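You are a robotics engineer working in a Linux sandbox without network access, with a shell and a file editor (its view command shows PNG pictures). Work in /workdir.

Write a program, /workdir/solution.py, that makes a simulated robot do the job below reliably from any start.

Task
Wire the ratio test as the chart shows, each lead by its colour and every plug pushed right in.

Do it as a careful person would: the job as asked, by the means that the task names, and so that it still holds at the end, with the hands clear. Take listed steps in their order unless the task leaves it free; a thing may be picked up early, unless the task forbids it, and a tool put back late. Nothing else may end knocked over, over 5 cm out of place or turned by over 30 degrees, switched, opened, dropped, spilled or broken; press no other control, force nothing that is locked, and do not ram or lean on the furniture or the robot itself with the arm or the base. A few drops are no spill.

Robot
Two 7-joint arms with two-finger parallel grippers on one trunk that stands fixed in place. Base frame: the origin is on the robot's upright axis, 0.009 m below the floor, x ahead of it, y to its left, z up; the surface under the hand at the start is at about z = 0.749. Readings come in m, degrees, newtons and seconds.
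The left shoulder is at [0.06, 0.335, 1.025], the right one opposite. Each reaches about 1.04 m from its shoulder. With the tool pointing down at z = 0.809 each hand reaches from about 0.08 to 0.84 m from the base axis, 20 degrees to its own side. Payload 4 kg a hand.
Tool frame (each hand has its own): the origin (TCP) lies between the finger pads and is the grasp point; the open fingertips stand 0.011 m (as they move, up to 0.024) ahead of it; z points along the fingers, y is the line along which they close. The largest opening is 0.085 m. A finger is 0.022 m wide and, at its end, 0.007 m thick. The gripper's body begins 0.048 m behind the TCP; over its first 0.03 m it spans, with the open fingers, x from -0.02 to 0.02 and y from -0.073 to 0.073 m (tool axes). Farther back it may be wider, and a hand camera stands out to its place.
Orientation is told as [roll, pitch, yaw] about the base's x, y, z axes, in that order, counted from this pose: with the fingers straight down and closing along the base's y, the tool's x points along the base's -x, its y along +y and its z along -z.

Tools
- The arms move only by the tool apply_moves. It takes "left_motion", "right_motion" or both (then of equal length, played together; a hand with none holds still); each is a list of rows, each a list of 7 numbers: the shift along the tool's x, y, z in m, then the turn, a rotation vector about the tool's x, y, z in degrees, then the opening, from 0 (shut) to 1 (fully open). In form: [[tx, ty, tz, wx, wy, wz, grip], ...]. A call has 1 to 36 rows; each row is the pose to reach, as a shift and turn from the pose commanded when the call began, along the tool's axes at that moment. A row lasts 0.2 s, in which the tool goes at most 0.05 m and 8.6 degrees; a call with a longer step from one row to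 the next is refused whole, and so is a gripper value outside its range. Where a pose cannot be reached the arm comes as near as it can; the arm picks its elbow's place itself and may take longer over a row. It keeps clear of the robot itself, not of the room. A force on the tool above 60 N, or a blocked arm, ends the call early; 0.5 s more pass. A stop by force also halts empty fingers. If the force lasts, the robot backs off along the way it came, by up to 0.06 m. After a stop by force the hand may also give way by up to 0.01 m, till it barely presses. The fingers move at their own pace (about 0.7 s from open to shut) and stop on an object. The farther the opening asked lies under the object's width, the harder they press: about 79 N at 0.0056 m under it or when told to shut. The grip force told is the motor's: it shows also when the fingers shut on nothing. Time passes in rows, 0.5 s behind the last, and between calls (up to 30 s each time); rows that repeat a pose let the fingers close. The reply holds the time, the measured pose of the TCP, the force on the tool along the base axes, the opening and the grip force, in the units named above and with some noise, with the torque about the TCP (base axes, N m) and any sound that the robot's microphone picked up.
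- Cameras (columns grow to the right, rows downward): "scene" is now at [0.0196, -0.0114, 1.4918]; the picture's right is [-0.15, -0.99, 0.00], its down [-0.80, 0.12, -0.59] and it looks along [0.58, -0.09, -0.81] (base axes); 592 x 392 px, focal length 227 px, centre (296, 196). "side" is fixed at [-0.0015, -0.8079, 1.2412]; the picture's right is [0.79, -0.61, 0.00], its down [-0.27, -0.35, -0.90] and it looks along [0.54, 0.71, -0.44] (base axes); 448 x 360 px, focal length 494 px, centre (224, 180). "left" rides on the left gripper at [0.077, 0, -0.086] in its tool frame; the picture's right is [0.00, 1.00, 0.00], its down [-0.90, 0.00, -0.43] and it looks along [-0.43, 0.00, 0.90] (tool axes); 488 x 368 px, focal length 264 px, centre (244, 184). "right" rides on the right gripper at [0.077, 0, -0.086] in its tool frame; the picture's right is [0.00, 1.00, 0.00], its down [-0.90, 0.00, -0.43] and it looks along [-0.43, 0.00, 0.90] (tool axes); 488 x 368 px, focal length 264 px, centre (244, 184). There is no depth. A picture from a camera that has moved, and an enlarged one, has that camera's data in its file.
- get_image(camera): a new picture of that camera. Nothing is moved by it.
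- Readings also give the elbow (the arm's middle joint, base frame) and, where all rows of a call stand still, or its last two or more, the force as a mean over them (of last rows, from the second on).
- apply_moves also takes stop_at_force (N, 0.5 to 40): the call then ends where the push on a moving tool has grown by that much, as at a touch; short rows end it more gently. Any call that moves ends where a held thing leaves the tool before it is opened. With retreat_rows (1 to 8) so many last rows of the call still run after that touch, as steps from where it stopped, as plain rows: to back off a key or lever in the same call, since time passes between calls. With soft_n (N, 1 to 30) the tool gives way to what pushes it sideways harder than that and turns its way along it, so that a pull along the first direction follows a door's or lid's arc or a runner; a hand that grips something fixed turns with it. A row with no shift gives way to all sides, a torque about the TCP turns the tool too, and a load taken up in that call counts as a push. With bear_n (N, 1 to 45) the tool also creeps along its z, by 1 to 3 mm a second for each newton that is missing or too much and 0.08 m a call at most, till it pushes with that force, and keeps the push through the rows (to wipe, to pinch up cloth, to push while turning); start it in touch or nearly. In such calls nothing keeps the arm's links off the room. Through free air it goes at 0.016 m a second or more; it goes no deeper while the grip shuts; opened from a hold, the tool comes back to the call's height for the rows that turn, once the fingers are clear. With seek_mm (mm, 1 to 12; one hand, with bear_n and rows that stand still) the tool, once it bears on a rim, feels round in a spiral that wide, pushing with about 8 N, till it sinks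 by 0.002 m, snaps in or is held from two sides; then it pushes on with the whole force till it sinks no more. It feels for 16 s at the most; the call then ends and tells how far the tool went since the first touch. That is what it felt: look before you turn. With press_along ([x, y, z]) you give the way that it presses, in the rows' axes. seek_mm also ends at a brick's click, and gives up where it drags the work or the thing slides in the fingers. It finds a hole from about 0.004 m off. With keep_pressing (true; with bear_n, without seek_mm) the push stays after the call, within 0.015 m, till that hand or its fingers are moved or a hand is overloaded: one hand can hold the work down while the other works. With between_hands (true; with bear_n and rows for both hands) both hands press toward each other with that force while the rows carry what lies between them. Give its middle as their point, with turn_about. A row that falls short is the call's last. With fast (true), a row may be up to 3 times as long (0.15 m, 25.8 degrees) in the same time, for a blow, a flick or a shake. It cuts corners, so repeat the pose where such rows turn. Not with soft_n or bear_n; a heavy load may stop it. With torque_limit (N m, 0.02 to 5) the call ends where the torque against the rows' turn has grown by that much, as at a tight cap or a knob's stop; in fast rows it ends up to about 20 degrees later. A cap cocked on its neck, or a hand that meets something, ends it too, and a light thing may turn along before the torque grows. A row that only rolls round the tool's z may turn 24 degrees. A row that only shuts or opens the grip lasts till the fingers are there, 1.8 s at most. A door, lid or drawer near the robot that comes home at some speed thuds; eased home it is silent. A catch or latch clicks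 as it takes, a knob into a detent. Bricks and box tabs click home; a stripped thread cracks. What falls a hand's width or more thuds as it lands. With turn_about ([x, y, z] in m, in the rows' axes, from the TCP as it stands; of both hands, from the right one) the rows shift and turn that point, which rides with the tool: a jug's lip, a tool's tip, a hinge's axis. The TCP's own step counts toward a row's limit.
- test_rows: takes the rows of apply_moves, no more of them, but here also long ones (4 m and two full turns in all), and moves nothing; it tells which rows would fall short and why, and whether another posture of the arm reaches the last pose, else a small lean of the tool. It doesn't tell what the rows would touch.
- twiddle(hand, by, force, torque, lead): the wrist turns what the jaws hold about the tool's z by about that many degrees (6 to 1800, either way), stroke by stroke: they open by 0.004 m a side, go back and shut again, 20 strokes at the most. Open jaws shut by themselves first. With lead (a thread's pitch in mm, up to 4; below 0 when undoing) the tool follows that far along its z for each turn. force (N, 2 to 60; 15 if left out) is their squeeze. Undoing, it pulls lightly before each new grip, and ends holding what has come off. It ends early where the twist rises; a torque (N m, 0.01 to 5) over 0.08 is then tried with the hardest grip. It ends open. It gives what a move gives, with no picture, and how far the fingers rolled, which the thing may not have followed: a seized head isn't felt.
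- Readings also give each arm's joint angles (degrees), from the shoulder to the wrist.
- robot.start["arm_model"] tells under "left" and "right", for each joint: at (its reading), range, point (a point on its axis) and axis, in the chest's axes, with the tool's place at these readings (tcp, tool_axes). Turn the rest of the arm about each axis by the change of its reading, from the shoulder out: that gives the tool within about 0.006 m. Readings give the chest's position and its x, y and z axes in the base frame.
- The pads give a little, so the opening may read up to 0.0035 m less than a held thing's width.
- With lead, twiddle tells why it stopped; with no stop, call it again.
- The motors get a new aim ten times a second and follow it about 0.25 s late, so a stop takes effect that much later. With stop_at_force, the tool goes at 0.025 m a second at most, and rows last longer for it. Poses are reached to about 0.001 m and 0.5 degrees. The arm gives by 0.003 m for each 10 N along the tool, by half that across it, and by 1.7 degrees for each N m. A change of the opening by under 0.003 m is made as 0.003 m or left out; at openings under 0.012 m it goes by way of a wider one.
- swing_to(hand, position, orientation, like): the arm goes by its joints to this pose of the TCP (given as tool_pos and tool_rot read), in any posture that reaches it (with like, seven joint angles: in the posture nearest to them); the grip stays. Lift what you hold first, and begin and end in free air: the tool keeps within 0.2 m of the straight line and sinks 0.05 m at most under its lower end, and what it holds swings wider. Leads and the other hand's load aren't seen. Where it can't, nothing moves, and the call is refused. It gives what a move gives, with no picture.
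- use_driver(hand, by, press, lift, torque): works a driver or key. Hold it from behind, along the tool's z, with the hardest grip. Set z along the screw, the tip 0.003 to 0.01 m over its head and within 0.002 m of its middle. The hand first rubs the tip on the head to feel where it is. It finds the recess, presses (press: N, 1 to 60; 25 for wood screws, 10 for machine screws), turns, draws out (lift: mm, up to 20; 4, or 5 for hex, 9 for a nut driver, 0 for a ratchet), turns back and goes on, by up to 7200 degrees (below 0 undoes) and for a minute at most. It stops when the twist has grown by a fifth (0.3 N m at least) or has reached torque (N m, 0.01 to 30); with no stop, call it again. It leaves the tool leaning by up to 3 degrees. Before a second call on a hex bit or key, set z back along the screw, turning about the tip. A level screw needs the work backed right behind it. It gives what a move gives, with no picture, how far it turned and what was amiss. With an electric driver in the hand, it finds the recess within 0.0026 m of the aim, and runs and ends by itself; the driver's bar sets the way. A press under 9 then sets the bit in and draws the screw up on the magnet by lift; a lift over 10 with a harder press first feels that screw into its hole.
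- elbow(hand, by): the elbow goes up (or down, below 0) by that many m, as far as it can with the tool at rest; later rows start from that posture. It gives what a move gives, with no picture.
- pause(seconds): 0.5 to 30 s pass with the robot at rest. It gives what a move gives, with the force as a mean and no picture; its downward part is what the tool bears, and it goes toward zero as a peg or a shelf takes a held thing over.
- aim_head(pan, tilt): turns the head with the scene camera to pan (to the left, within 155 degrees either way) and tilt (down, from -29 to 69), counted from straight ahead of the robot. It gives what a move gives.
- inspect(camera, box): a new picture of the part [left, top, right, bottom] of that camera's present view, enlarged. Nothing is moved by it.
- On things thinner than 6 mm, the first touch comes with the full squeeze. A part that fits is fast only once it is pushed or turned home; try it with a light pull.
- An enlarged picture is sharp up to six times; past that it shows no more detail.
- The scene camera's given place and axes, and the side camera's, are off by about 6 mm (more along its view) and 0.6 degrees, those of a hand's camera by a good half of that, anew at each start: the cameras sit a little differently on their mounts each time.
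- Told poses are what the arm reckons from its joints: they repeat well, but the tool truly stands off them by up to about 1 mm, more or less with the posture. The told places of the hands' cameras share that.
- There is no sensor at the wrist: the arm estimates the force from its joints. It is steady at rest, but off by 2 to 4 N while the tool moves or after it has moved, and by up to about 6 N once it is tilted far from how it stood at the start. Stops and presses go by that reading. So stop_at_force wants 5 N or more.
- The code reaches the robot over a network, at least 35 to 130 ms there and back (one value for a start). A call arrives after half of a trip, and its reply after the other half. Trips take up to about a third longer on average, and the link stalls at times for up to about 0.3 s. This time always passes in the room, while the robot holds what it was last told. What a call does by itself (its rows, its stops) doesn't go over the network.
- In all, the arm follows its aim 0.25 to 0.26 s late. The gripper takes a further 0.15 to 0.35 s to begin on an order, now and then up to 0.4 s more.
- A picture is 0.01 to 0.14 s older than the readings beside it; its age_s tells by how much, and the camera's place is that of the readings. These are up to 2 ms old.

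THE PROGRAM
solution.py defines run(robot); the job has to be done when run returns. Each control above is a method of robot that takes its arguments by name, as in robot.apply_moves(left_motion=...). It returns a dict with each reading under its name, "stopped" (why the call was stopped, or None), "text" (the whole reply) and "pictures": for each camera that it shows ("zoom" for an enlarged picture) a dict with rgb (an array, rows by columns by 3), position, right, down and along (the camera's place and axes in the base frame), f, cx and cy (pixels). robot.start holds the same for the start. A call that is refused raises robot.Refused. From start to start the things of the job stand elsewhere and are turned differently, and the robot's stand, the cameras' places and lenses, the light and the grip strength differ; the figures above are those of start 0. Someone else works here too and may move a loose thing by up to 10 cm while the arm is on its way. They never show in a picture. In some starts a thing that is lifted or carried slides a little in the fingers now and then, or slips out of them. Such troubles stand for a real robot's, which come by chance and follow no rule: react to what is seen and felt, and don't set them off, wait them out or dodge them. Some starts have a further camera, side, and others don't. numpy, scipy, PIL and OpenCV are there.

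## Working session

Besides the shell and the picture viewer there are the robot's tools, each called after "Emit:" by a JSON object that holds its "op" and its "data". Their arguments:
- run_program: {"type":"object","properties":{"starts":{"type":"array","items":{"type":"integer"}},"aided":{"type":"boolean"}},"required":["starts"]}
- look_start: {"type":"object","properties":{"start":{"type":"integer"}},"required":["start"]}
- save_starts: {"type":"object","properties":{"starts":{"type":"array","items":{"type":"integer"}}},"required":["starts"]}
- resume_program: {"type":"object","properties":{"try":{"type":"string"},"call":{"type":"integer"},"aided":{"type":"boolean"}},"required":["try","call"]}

Start 0 reads:
time_s: 0.0
left_tool_pos: [0.5208, 0.1562, 1.0267]
left_tool_rot: [0.0, -0.1, 0.0]
left_ft_force: [0.0, 0.0, 0.0]
left_ft_torque: [0.0, 0.0, 0.0]
left_opening: 0.0853
left_finger_force: 0.1
left_joint angles: [-3.4, 31.8, -41.7, 75.2, 20.9, 80.6, 142.7]
left_elbow: [0.277, 0.35, 1.3851]
right_tool_pos: [0.4904, -0.3762, 1.0215]
right_tool_rot: [0.0, 0.0, 0.0]
right_ft_force: [0.0, 0.0, 0.0]
right_ft_torque: [0.0, 0.0, 0.0]
right_opening: 0.0853
right_finger_force: 0.0
right_joint angles: [36.4, 27.4, 65.6, 90.4, -25.3, 78.6, -148.2]
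right_elbow: [0.2261, -0.219, 1.396]
chest position: [-0.0001, -0.0001, 1.025]
chest axes: [[1.0, 0.0, 0.0], [0.0, 1.0, 0.0], [0.0, 0.0, 1.0]]
head pan, tilt: [-8.6, 54.1]
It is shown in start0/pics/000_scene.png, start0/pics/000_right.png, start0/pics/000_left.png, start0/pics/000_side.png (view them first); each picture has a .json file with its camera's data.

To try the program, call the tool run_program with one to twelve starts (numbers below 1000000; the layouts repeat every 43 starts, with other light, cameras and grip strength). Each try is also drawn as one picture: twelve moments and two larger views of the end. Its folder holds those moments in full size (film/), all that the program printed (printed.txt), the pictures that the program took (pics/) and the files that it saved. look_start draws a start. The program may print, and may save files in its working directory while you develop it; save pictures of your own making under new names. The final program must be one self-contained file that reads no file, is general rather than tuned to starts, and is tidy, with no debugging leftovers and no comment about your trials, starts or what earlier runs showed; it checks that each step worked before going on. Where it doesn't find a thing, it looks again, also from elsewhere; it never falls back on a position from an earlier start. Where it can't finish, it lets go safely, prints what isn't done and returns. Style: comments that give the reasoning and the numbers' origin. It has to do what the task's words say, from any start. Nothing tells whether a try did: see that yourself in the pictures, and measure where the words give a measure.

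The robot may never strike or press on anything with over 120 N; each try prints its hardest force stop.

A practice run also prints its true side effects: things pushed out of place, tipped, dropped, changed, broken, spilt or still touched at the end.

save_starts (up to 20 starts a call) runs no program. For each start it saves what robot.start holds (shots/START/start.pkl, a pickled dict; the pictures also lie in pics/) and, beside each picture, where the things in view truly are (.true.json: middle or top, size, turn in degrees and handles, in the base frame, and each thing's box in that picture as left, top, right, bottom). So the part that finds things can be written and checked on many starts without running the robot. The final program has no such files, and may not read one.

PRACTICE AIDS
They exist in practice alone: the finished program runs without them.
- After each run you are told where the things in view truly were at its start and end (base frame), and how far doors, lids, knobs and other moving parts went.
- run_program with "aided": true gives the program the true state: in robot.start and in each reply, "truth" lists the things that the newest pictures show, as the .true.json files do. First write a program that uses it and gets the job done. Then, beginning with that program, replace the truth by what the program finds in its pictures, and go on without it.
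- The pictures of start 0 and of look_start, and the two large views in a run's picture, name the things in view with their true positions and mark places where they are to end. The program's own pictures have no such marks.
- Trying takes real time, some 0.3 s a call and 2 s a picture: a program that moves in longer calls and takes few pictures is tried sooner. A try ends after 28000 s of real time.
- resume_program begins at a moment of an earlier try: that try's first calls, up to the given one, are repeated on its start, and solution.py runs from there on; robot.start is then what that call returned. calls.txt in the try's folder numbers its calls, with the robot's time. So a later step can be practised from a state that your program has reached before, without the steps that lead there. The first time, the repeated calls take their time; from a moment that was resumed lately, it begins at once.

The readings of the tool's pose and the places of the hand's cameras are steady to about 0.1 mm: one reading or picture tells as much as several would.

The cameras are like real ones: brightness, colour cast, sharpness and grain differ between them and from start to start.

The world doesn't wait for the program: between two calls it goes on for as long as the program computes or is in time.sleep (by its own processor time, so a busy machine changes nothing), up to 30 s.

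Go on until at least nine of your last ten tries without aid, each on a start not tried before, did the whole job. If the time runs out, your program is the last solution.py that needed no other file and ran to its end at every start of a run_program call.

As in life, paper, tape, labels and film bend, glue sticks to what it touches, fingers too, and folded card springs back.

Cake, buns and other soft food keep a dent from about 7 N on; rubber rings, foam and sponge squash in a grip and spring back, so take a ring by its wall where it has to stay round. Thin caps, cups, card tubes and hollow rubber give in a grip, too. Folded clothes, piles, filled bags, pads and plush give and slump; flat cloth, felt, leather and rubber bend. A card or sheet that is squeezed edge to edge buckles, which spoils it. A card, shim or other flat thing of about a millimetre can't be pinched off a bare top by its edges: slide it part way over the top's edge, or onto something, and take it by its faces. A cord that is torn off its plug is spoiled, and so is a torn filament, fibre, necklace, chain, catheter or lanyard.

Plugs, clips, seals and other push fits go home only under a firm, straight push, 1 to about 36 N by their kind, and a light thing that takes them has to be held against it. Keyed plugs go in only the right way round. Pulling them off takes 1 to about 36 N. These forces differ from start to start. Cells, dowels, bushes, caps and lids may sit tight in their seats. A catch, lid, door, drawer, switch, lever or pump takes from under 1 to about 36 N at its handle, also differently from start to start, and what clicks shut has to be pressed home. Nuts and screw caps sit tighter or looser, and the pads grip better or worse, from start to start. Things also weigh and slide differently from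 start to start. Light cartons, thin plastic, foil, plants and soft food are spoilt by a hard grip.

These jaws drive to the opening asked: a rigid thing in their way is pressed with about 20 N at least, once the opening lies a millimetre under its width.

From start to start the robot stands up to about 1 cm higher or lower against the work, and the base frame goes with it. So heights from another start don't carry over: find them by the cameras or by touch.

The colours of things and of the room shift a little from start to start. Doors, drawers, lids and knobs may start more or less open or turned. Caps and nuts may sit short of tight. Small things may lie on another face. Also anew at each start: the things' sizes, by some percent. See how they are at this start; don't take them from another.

```bash
cd /workdir; ls -laR . | head -50; cat start0/pics/*.json; nproc; free -g
```

```text
.:
total 16
drwxr-xr-x  4 agent agent 4096 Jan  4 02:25 .
drwxr-xr-x 22 root  root  4096 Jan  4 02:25 ..
drwxr-xr-x  2 agent agent 4096 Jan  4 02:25 pics
drwxr-xr-x  3 agent agent 4096 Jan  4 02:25 start0

./pics:
total 8
drwxr-xr-x 2 agent agent 4096 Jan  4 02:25 .
drwxr-xr-x 4 agent agent 4096 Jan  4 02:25 ..

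./start0:
total 12
drwxr-xr-x 3 agent agent 4096 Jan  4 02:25 .
drwxr-xr-x 4 agent agent 4096 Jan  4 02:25 ..
drwxr-xr-x 2 agent agent 4096 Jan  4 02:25 pics

./start0/pics:
total 1176
drwxr-xr-x 2 agent agent   4096 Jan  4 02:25 .
drwxr-xr-x 3 agent agent   4096 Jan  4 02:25 ..
-rw-r--r-- 1 agent agent    195 Jan  1  1970 000_left.json
-rw-r--r-- 1 agent agent 278474 Jan  1  1970 000_left.png
-rw-r--r-- 1 agent agent    192 Jan  1  1970 000_right.json
-rw-r--r-- 1 agent agent 288758 Jan  1  1970 000_right.png
-rw-r--r-- 1 agent agent    200 Jan  1  1970 000_scene.json
-rw-r--r-- 1 agent agent 334100 Jan  1  1970 000_scene.png
-rw-r--r-- 1 agent agent    199 Jan  1  1970 000_side.json
-rw-r--r-- 1 agent agent 271852 Jan  1  1970 000_side.png
{"position": [0.4433, 0.1569, 1.1126], "right": [0.0013, 1.0, 0.0013], "down": [0.9024, -0.0017, 0.4308], "along": [0.4308, 0.0005, -0.9024], "f": 263.8, "cx": 244.0, "cy": 184.0, "age_s": 0.027}{"position": [0.4129, -0.3766, 1.1067], "right": [0.0007, 1.0, 0.0003], "down": [0.9029, -0.0008, 0.43], "along": [0.43, 0.0001, -0.9029], "f": 263.8, "cx": 244.0, "cy": 184.0, "age_s": 0.049}{"position": [0.0196, -0.0114, 1.4918], "right": [-0.1495, -0.9888, 0.0], "down": [-0.8011, 0.1211, -0.5862], "along": [0.5796, -0.0876, -0.8102], "f": 226.7, "cx": 296.0, "cy": 196.0, "age_s": 0.023}{"position": [-0.0015, -0.8079, 1.2412], "right": [0.7946, -0.6072, 0.0], "down": [-0.2684, -0.3513, -0.897], "along": [0.5446, 0.7127, -0.4421], "f": 494.5, "cx": 224.0, "cy": 180.0, "age_s": 0.114}2
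               total        used        free      shared  buff/cache   available
Mem:               3           0           3           0           0           3
Swap:              0           0           0
```

View /workdir/start0/pics/000_scene.png

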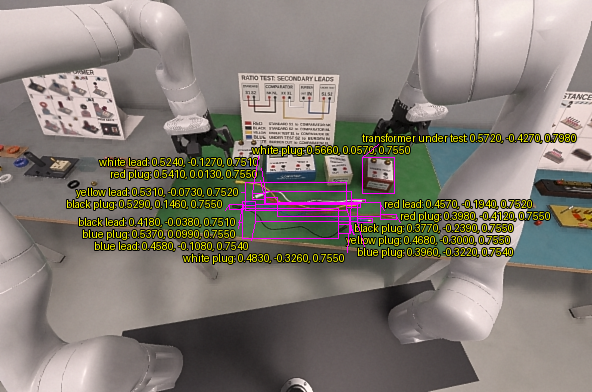

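View /workdir/start0/pics/000_right.png

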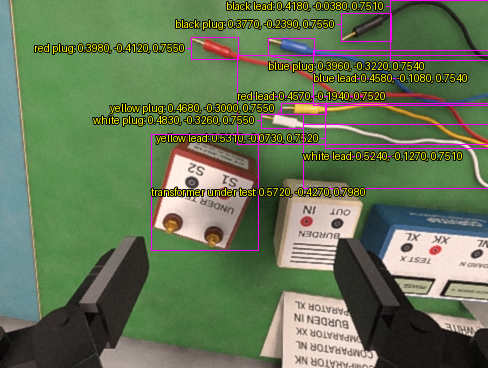

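View /workdir/start0/pics/000_left.png

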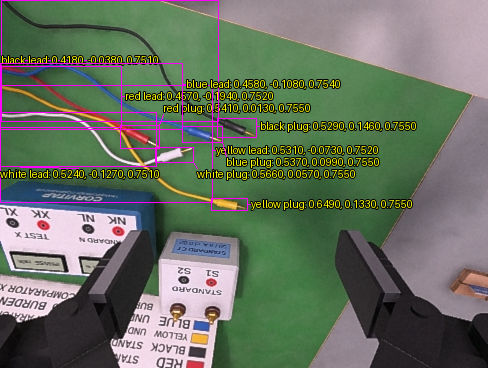

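View /workdir/start0/pics/000_side.png

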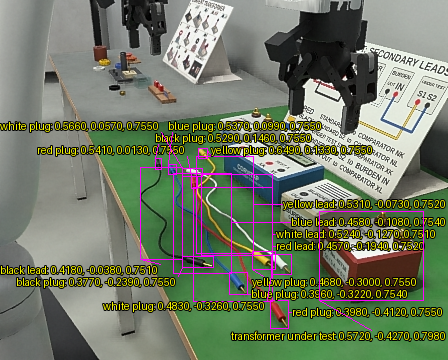

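Emit:
{"op": "save_starts", "data": {"starts": [0,1,2,3,4,5,6,7,8,9,10,11,12,13,14,15,16,17,18,19]}}

```text
shots/0: start.pkl, pics/000_scene.true.json, pics/000_right.true.json, pics/000_left.true.json, pics/000_side.true.json
shots/1: start.pkl, pics/000_scene.true.json, pics/000_right.true.json, pics/000_left.true.json, pics/000_side.true.json
shots/2: start.pkl, pics/000_scene.true.json, pics/000_right.true.json, pics/000_left.true.json, pics/000_side.true.json
shots/3: start.pkl, pics/000_scene.true.json, pics/000_right.true.json, pics/000_left.true.json, pics/000_side.true.json
shots/4: start.pkl, pics/000_scene.true.json, pics/000_right.true.json, pics/000_left.true.json, pics/000_side.true.json
shots/5: start.pkl, pics/000_scene.true.json, pics/000_right.true.json, pics/000_left.true.json, pics/000_side.true.json
shots/6: start.pkl, pics/000_scene.true.json, pics/000_right.true.json, pics/000_left.true.json, pics/000_side.true.json
shots/7: start.pkl, pics/000_scene.true.json, pics/000_right.true.json, pics/000_left.true.json, pics/000_side.true.json
shots/8: start.pkl, pics/000_scene.true.json, pics/000_right.true.json, pics/000_left.true.json, pics/000_side.true.json
shots/9: start.pkl, pics/000_scene.true.json, pics/000_right.true.json, pics/000_left.true.json, pics/000_side.true.json
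shots/10: start.pkl, pics/000_scene.true.json, pics/000_right.true.json, pics/000_left.true.json, pics/000_side.true.json
shots/11: start.pkl, pics/000_scene.true.json, pics/000_right.true.json, pics/000_left.true.json, pics/000_side.true.json
shots/12: start.pkl, pics/000_scene.true.json, pics/000_right.true.json, pics/000_left.true.json, pics/000_side.true.json
shots/13: start.pkl, pics/000_scene.true.json, pics/000_right.true.json, pics/000_left.true.json, pics/000_side.true.json
shots/14: start.pkl, pics/000_scene.true.json, pics/000_right.true.json, pics/000_left.true.json, pics/000_side.true.json
shots/15: start.pkl, pics/000_scene.true.json, pics/000_right.true.json, pics/000_left.true.json, pics/000_side.true.json
shots/16: start.pkl, pics/000_scene.true.json, pics/000_right.true.json, pics/000_left.true.json, pics/000_side.true.json
shots/17: start.pkl, pics/000_scene.true.json, pics/000_right.true.json, pics/000_left.true.json, pics/000_side.true.json
shots/18: start.pkl, pics/000_scene.true.json, pics/000_right.true.json, pics/000_left.true.json, pics/000_side.true.json
shots/19: start.pkl, pics/000_scene.true.json, pics/000_right.true.json, pics/000_left.true.json, pics/000_side.true.json
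```

```bash
cd /workdir; ls shots/0 shots/0/pics; cat shots/0/pics/000_scene.true.json; echo; python3 -c "
import pickle
d=pickle.load(open('shots/0/start.pkl','rb'))
for k,v in d.items():
    if k!='pictures': print(k,repr(v))
for k,v in d['pictures'].items(): print(k,{a:(b if a!='rgb' else b.shape) for a,b in v.items()})
"; python3 -V; pip list 2>/dev/null; fc-list | head -30
```

```text
shots/0:
pics
start.pkl

shots/0/pics:
000_left.json
000_left.png
000_left.true.json
000_right.json
000_right.png
000_right.true.json
000_scene.json
000_scene.png
000_scene.true.json
000_side.json
000_side.png
000_side.true.json
{"time_s": 0.0, "things": [{"name": "red lead", "centre": [0.457, -0.194, 0.752], "corners": [[0.407, -0.387, 0.755], [0.527, -0.01, 0.755], [0.527, -0.01, 0.755], [0.407, -0.387, 0.755]], "top_z": 0.755, "box": [277, 202, 380, 216]}, {"name": "red plug", "centre": [0.541, 0.013, 0.755], "size": [0.012, 0.012, 0.056], "yaw": -31.0, "tilt": 90, "foot_top_z": [0.748, 0.761], "box": [264, 197, 277, 203]}, {"name": "red plug", "centre": [0.398, -0.412, 0.755], "size": [0.012, 0.012, 0.056], "yaw": -19.0, "tilt": 90, "foot_top_z": [0.748, 0.761], "box": [380, 214, 396, 219]}, {"name": "black lead", "centre": [0.418, -0.038, 0.751], "corners": [[0.366, -0.215, 0.755], [0.518, 0.122, 0.755], [0.518, 0.122, 0.755], [0.355, -0.194, 0.752]], "top_z": 0.755, "box": [242, 208, 338, 238]}, {"name": "black plug", "centre": [0.529, 0.146, 0.755], "size": [0.012, 0.012, 0.056], "yaw": 159.0, "tilt": 90, "foot_top_z": [0.749, 0.761], "box": [229, 204, 243, 209]}, {"name": "black plug", "centre": [0.377, -0.239, 0.755], "size": [0.012, 0.012, 0.056], "yaw": -153.0, "tilt": 90, "foot_top_z": [0.748, 0.761], "box": [338, 224, 350, 233]}, {"name": "yellow lead", "centre": [0.531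, -0.073, 0.752], "corners": [[0.468, -0.274, 0.755], [0.642, 0.108, 0.755], [0.642, 0.108, 0.755], [0.468, -0.274, 0.755]], "top_z": 0.755, "box": [245, 182, 346, 210]}, {"name": "yellow plug", "centre": [0.649, 0.133, 0.755], "size": [0.012, 0.012, 0.056], "yaw": 165.0, "tilt": 90, "foot_top_z": [0.748, 0.761]}, {"name": "yellow plug", "centre": [0.468, -0.3, 0.755], "size": [0.012, 0.012, 0.056], "yaw": -2.0, "tilt": 90, "foot_top_z": [0.749, 0.761], "box": [346, 203, 360, 207]}, {"name": "blue lead", "centre": [0.458, -0.108, 0.754], "corners": [[0.402, -0.296, 0.754], [0.528, 0.074, 0.755], [0.528, 0.074, 0.755], [0.402, -0.296, 0.754]], "top_z": 0.762, "box": [255, 204, 357, 221]}, {"name": "blue plug", "centre": [0.537, 0.099, 0.755], "size": [0.012, 0.012, 0.056], "yaw": 160.0, "tilt": 90, "foot_top_z": [0.747, 0.762], "box": [242, 201, 255, 205]}, {"name": "blue plug", "centre": [0.396, -0.322, 0.754], "size": [0.012, 0.012, 0.056], "yaw": -13.0, "tilt": 90, "foot_top_z": [0.746, 0.762], "box": [357, 218, 372, 222]}, {"name": "white lead", "centre": [0.524, -0.127, 0.751], "corners": [[0.489, -0.301, 0.755], [0.574, 0.032, 0.756], [0.574, 0.032, 0.756], [0.489, -0.301, 0.755]], "top_z": 0.756, "box": [265, 191, 351, 203]}, {"name": "white plug", "centre": [0.566, 0.057, 0.755], "size": [0.012, 0.012, 0.056], "yaw": 7.0, "tilt": 88, "foot_top_z": [0.747, 0.763], "box": [252, 193, 265, 199]}, {"name": "white plug", "centre": [0.483, -0.326, 0.755], "size": [0.012, 0.012, 0.056], "yaw": 168.0, "tilt": 90, "foot_top_z": [0.748, 0.761], "box": [351, 199, 365, 202]}, {"name": "transformer under test", "centre": [0.572, -0.427, 0.798], "size": [0.105, 0.115, 0.099], "yaw": -111.0, "tilt": 0, "foot_top_z": [0.749, 0.848], "box": [362, 157, 394, 193]}]}
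stopped None
text 'time_s: 0.0\nleft_tool_pos: [0.5208, 0.1562, 1.0267]\nleft_tool_rot: [0.0, -0.1, 0.0]\nleft_ft_force: [0.0, 0.0, 0.0]\nleft_ft_torque: [0.0, 0.0, 0.0]\nleft_opening: 0.0853\nleft_finger_force: 0.1\nleft_joint angles: [-3.4, 31.8, -41.7, 75.2, 20.9, 80.6, 142.7]\nleft_elbow: [0.277, 0.35, 1.3851]\nright_tool_pos: [0.4904, -0.3762, 1.0215]\nright_tool_rot: [0.0, 0.0, 0.0]\nright_ft_force: [0.0, 0.0, 0.0]\nright_ft_torque: [0.0, 0.0, 0.0]\nright_opening: 0.0853\nright_finger_force: 0.0\nright_joint angles: [36.4, 27.4, 65.6, 90.4, -25.3, 78.6, -148.2]\nright_elbow: [0.2261, -0.219, 1.396]\nchest position: [-0.0001, -0.0001, 1.025]\nchest axes: [[1.0, 0.0, 0.0], [0.0, 1.0, 0.0], [0.0, 0.0, 1.0]]\nhead pan, tilt: [-8.6, 54.1]'
time_s 0.0
left_tool_pos [0.5208, 0.1562, 1.0267]
left_tool_rot [0.0, -0.1, 0.0]
left_ft_force [0.0, 0.0, 0.0]
left_ft_torque [0.0, 0.0, 0.0]
left_opening 0.0853
left_finger_force 0.1
left_joint angles [-3.4, 31.8, -41.7, 75.2, 20.9, 80.6, 142.7]
left_elbow [0.277, 0.35, 1.3851]
right_tool_pos [0.4904, -0.3762, 1.0215]
right_tool_rot [0.0, 0.0, 0.0]
right_ft_force [0.0, 0.0, 0.0]
right_ft_torque [0.0, 0.0, 0.0]
right_opening 0.0853
right_finger_force 0.0
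right_joint angles [36.4, 27.4, 65.6, 90.4, -25.3, 78.6, -148.2]
right_elbow [0.2261, -0.219, 1.396]
chest position [-0.0001, -0.0001, 1.025]
chest axes [[1.0, 0.0, 0.0], [0.0, 1.0, 0.0], [0.0, 0.0, 1.0]]
head pan, tilt [-8.6, 54.1]
arm_model {'left': {'at': [-3.36, 31.77, -41.74, 75.15, 20.87, 80.62, 142.67], 'range': [[-175.0, 175.0], [-126.0, 126.0], [-175.0, 175.0], [2.0, 145.0], [-175.0, 175.0], [-117.0, 117.0], [-175.0, 175.0]], 'point': [[0.06, 0.33, -0.1284], [0.0597, 0.3354, 0.0], [0.1699, 0.3482, 0.1788], [0.2772, 0.3498, 0.3599], [0.4374, 0.22, 0.3284], [0.5203, 0.1565, 0.3113], [0.5205, 0.1563, 0.1438]], 'axis': [[0.0, 0.0, -1.0], [-0.0586, 0.9983, 0.0], [0.5257, 0.0309, 0.8501], [0.5213, 0.778, -0.3506], [0.7845, -0.5987, -0.1619], [0.6068, 0.7949, 0.0009], [0.0014, 0.0002, -1.0]], 'slides': [False, False, False, False, False, False, False], 'tcp': [0.5207, 0.1564, 0.0018], 'tool_axes': [[-1.0, 0.0005, -0.0013], [0.0005, 1.0, 0.0002], [0.0014, 0.0002, -1.0]]}, 'right': {'at': [36.41, 27.44, 65.58, 90.44, -25.33, 78.59, -148.15], 'range': [[-175.0, 175.0], [-126.0, 126.0], [-175.0, 175.0], [2.0, 145.0], [-175.0, 175.0], [-117.0, 117.0], [-175.0, 175.0]], 'point': [[0.06, -0.33, -0.1284], [0.0632, -0.3343, 0.0], [0.145, -0.2819, 0.1867], [0.2256, -0.2192, 0.3708], [0.4018, -0.3218, 0.3269], [0.4901, -0.3764, 0.306], [0.4902, -0.3764, 0.1386]], 'axis': [[0.0, 0.0, 1.0], [-0.5935, 0.8048, 0.0], [-0.3709, -0.2735, -0.8875], [0.405, 0.8124, -0.4196], [-0.8329, 0.5171, 0.1973], [0.5275, 0.8496, -0.0003], [-0.0003, 0.0005, 1.0]], 'slides': [False, False, False, False, False, False, False], 'tcp': [0.4903, -0.3764, -0.0035], 'tool_axes': [[-1.0, -0.0003, -0.0003], [-0.0003, 1.0, -0.0005], [0.0003, -0.0005, -1.0]]}}
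scene {'position': array([ 0.0196, -0.0114,  1.4918]), 'right': array([-0.1495, -0.9888,  0.    ]), 'down': array([-0.8011,  0.1211, -0.5862]), 'along': array([ 0.5796, -0.0876, -0.8102]), 'f': 226.7, 'cx': 296.0, 'cy': 196.0, 'age_s': 0.023, 'rgb': (392, 592, 3)}
right {'position': array([ 0.4129, -0.3766,  1.1067]), 'right': array([7.e-04, 1.e+00, 3.e-04]), 'down': array([ 9.029e-01, -8.000e-04,  4.300e-01]), 'along': array([ 4.300e-01,  1.000e-04, -9.029e-01]), 'f': 263.8, 'cx': 244.0, 'cy': 184.0, 'age_s': 0.049, 'rgb': (368, 488, 3)}
left {'position': array([0.4433, 0.1569, 1.1126]), 'right': array([0.0013, 1.    , 0.0013]), 'down': array([ 0.9024, -0.0017,  0.4308]), 'along': array([ 4.308e-01,  5.000e-04, -9.024e-01]), 'f': 263.8, 'cx': 244.0, 'cy': 184.0, 'age_s': 0.027, 'rgb': (368, 488, 3)}
side {'position': array([-0.0015, -0.8079,  1.2412]), 'right': array([ 0.7946, -0.6072,  0.    ]), 'down': array([-0.2684, -0.3513, -0.897 ]), 'along': array([ 0.5446,  0.7127, -0.4421]), 'f': 494.5, 'cx': 224.0, 'cy': 180.0, 'age_s': 0.114, 'rgb': (360, 448, 3)}
Python 3.13.15bash: fc-list: command not found
```

Emit:
{"op": "save_starts", "data": {"starts": [20,21,22,23,24,25,26,27,28,29]}}

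```text
shots/20: start.pkl, pics/000_scene.true.json, pics/000_right.true.json, pics/000_left.true.json, pics/000_side.true.json
shots/21: start.pkl, pics/000_scene.true.json, pics/000_right.true.json, pics/000_left.true.json, pics/000_side.true.json
shots/22: start.pkl, pics/000_scene.true.json, pics/000_right.true.json, pics/000_left.true.json, pics/000_side.true.json
shots/23: start.pkl, pics/000_scene.true.json, pics/000_right.true.json, pics/000_left.true.json, pics/000_side.true.json
shots/24: start.pkl, pics/000_scene.true.json, pics/000_right.true.json, pics/000_left.true.json, pics/000_side.true.json
shots/25: start.pkl, pics/000_scene.true.json, pics/000_right.true.json, pics/000_left.true.json, pics/000_side.true.json
shots/26: start.pkl, pics/000_scene.true.json, pics/000_right.true.json, pics/000_left.true.json, pics/000_side.true.json
shots/27: start.pkl, pics/000_scene.true.json, pics/000_right.true.json, pics/000_left.true.json, pics/000_side.true.json
shots/28: start.pkl, pics/000_scene.true.json, pics/000_right.true.json, pics/000_left.true.json, pics/000_side.true.json
shots/29: start.pkl, pics/000_scene.true.json, pics/000_right.true.json, pics/000_left.true.json, pics/000_side.true.json
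```

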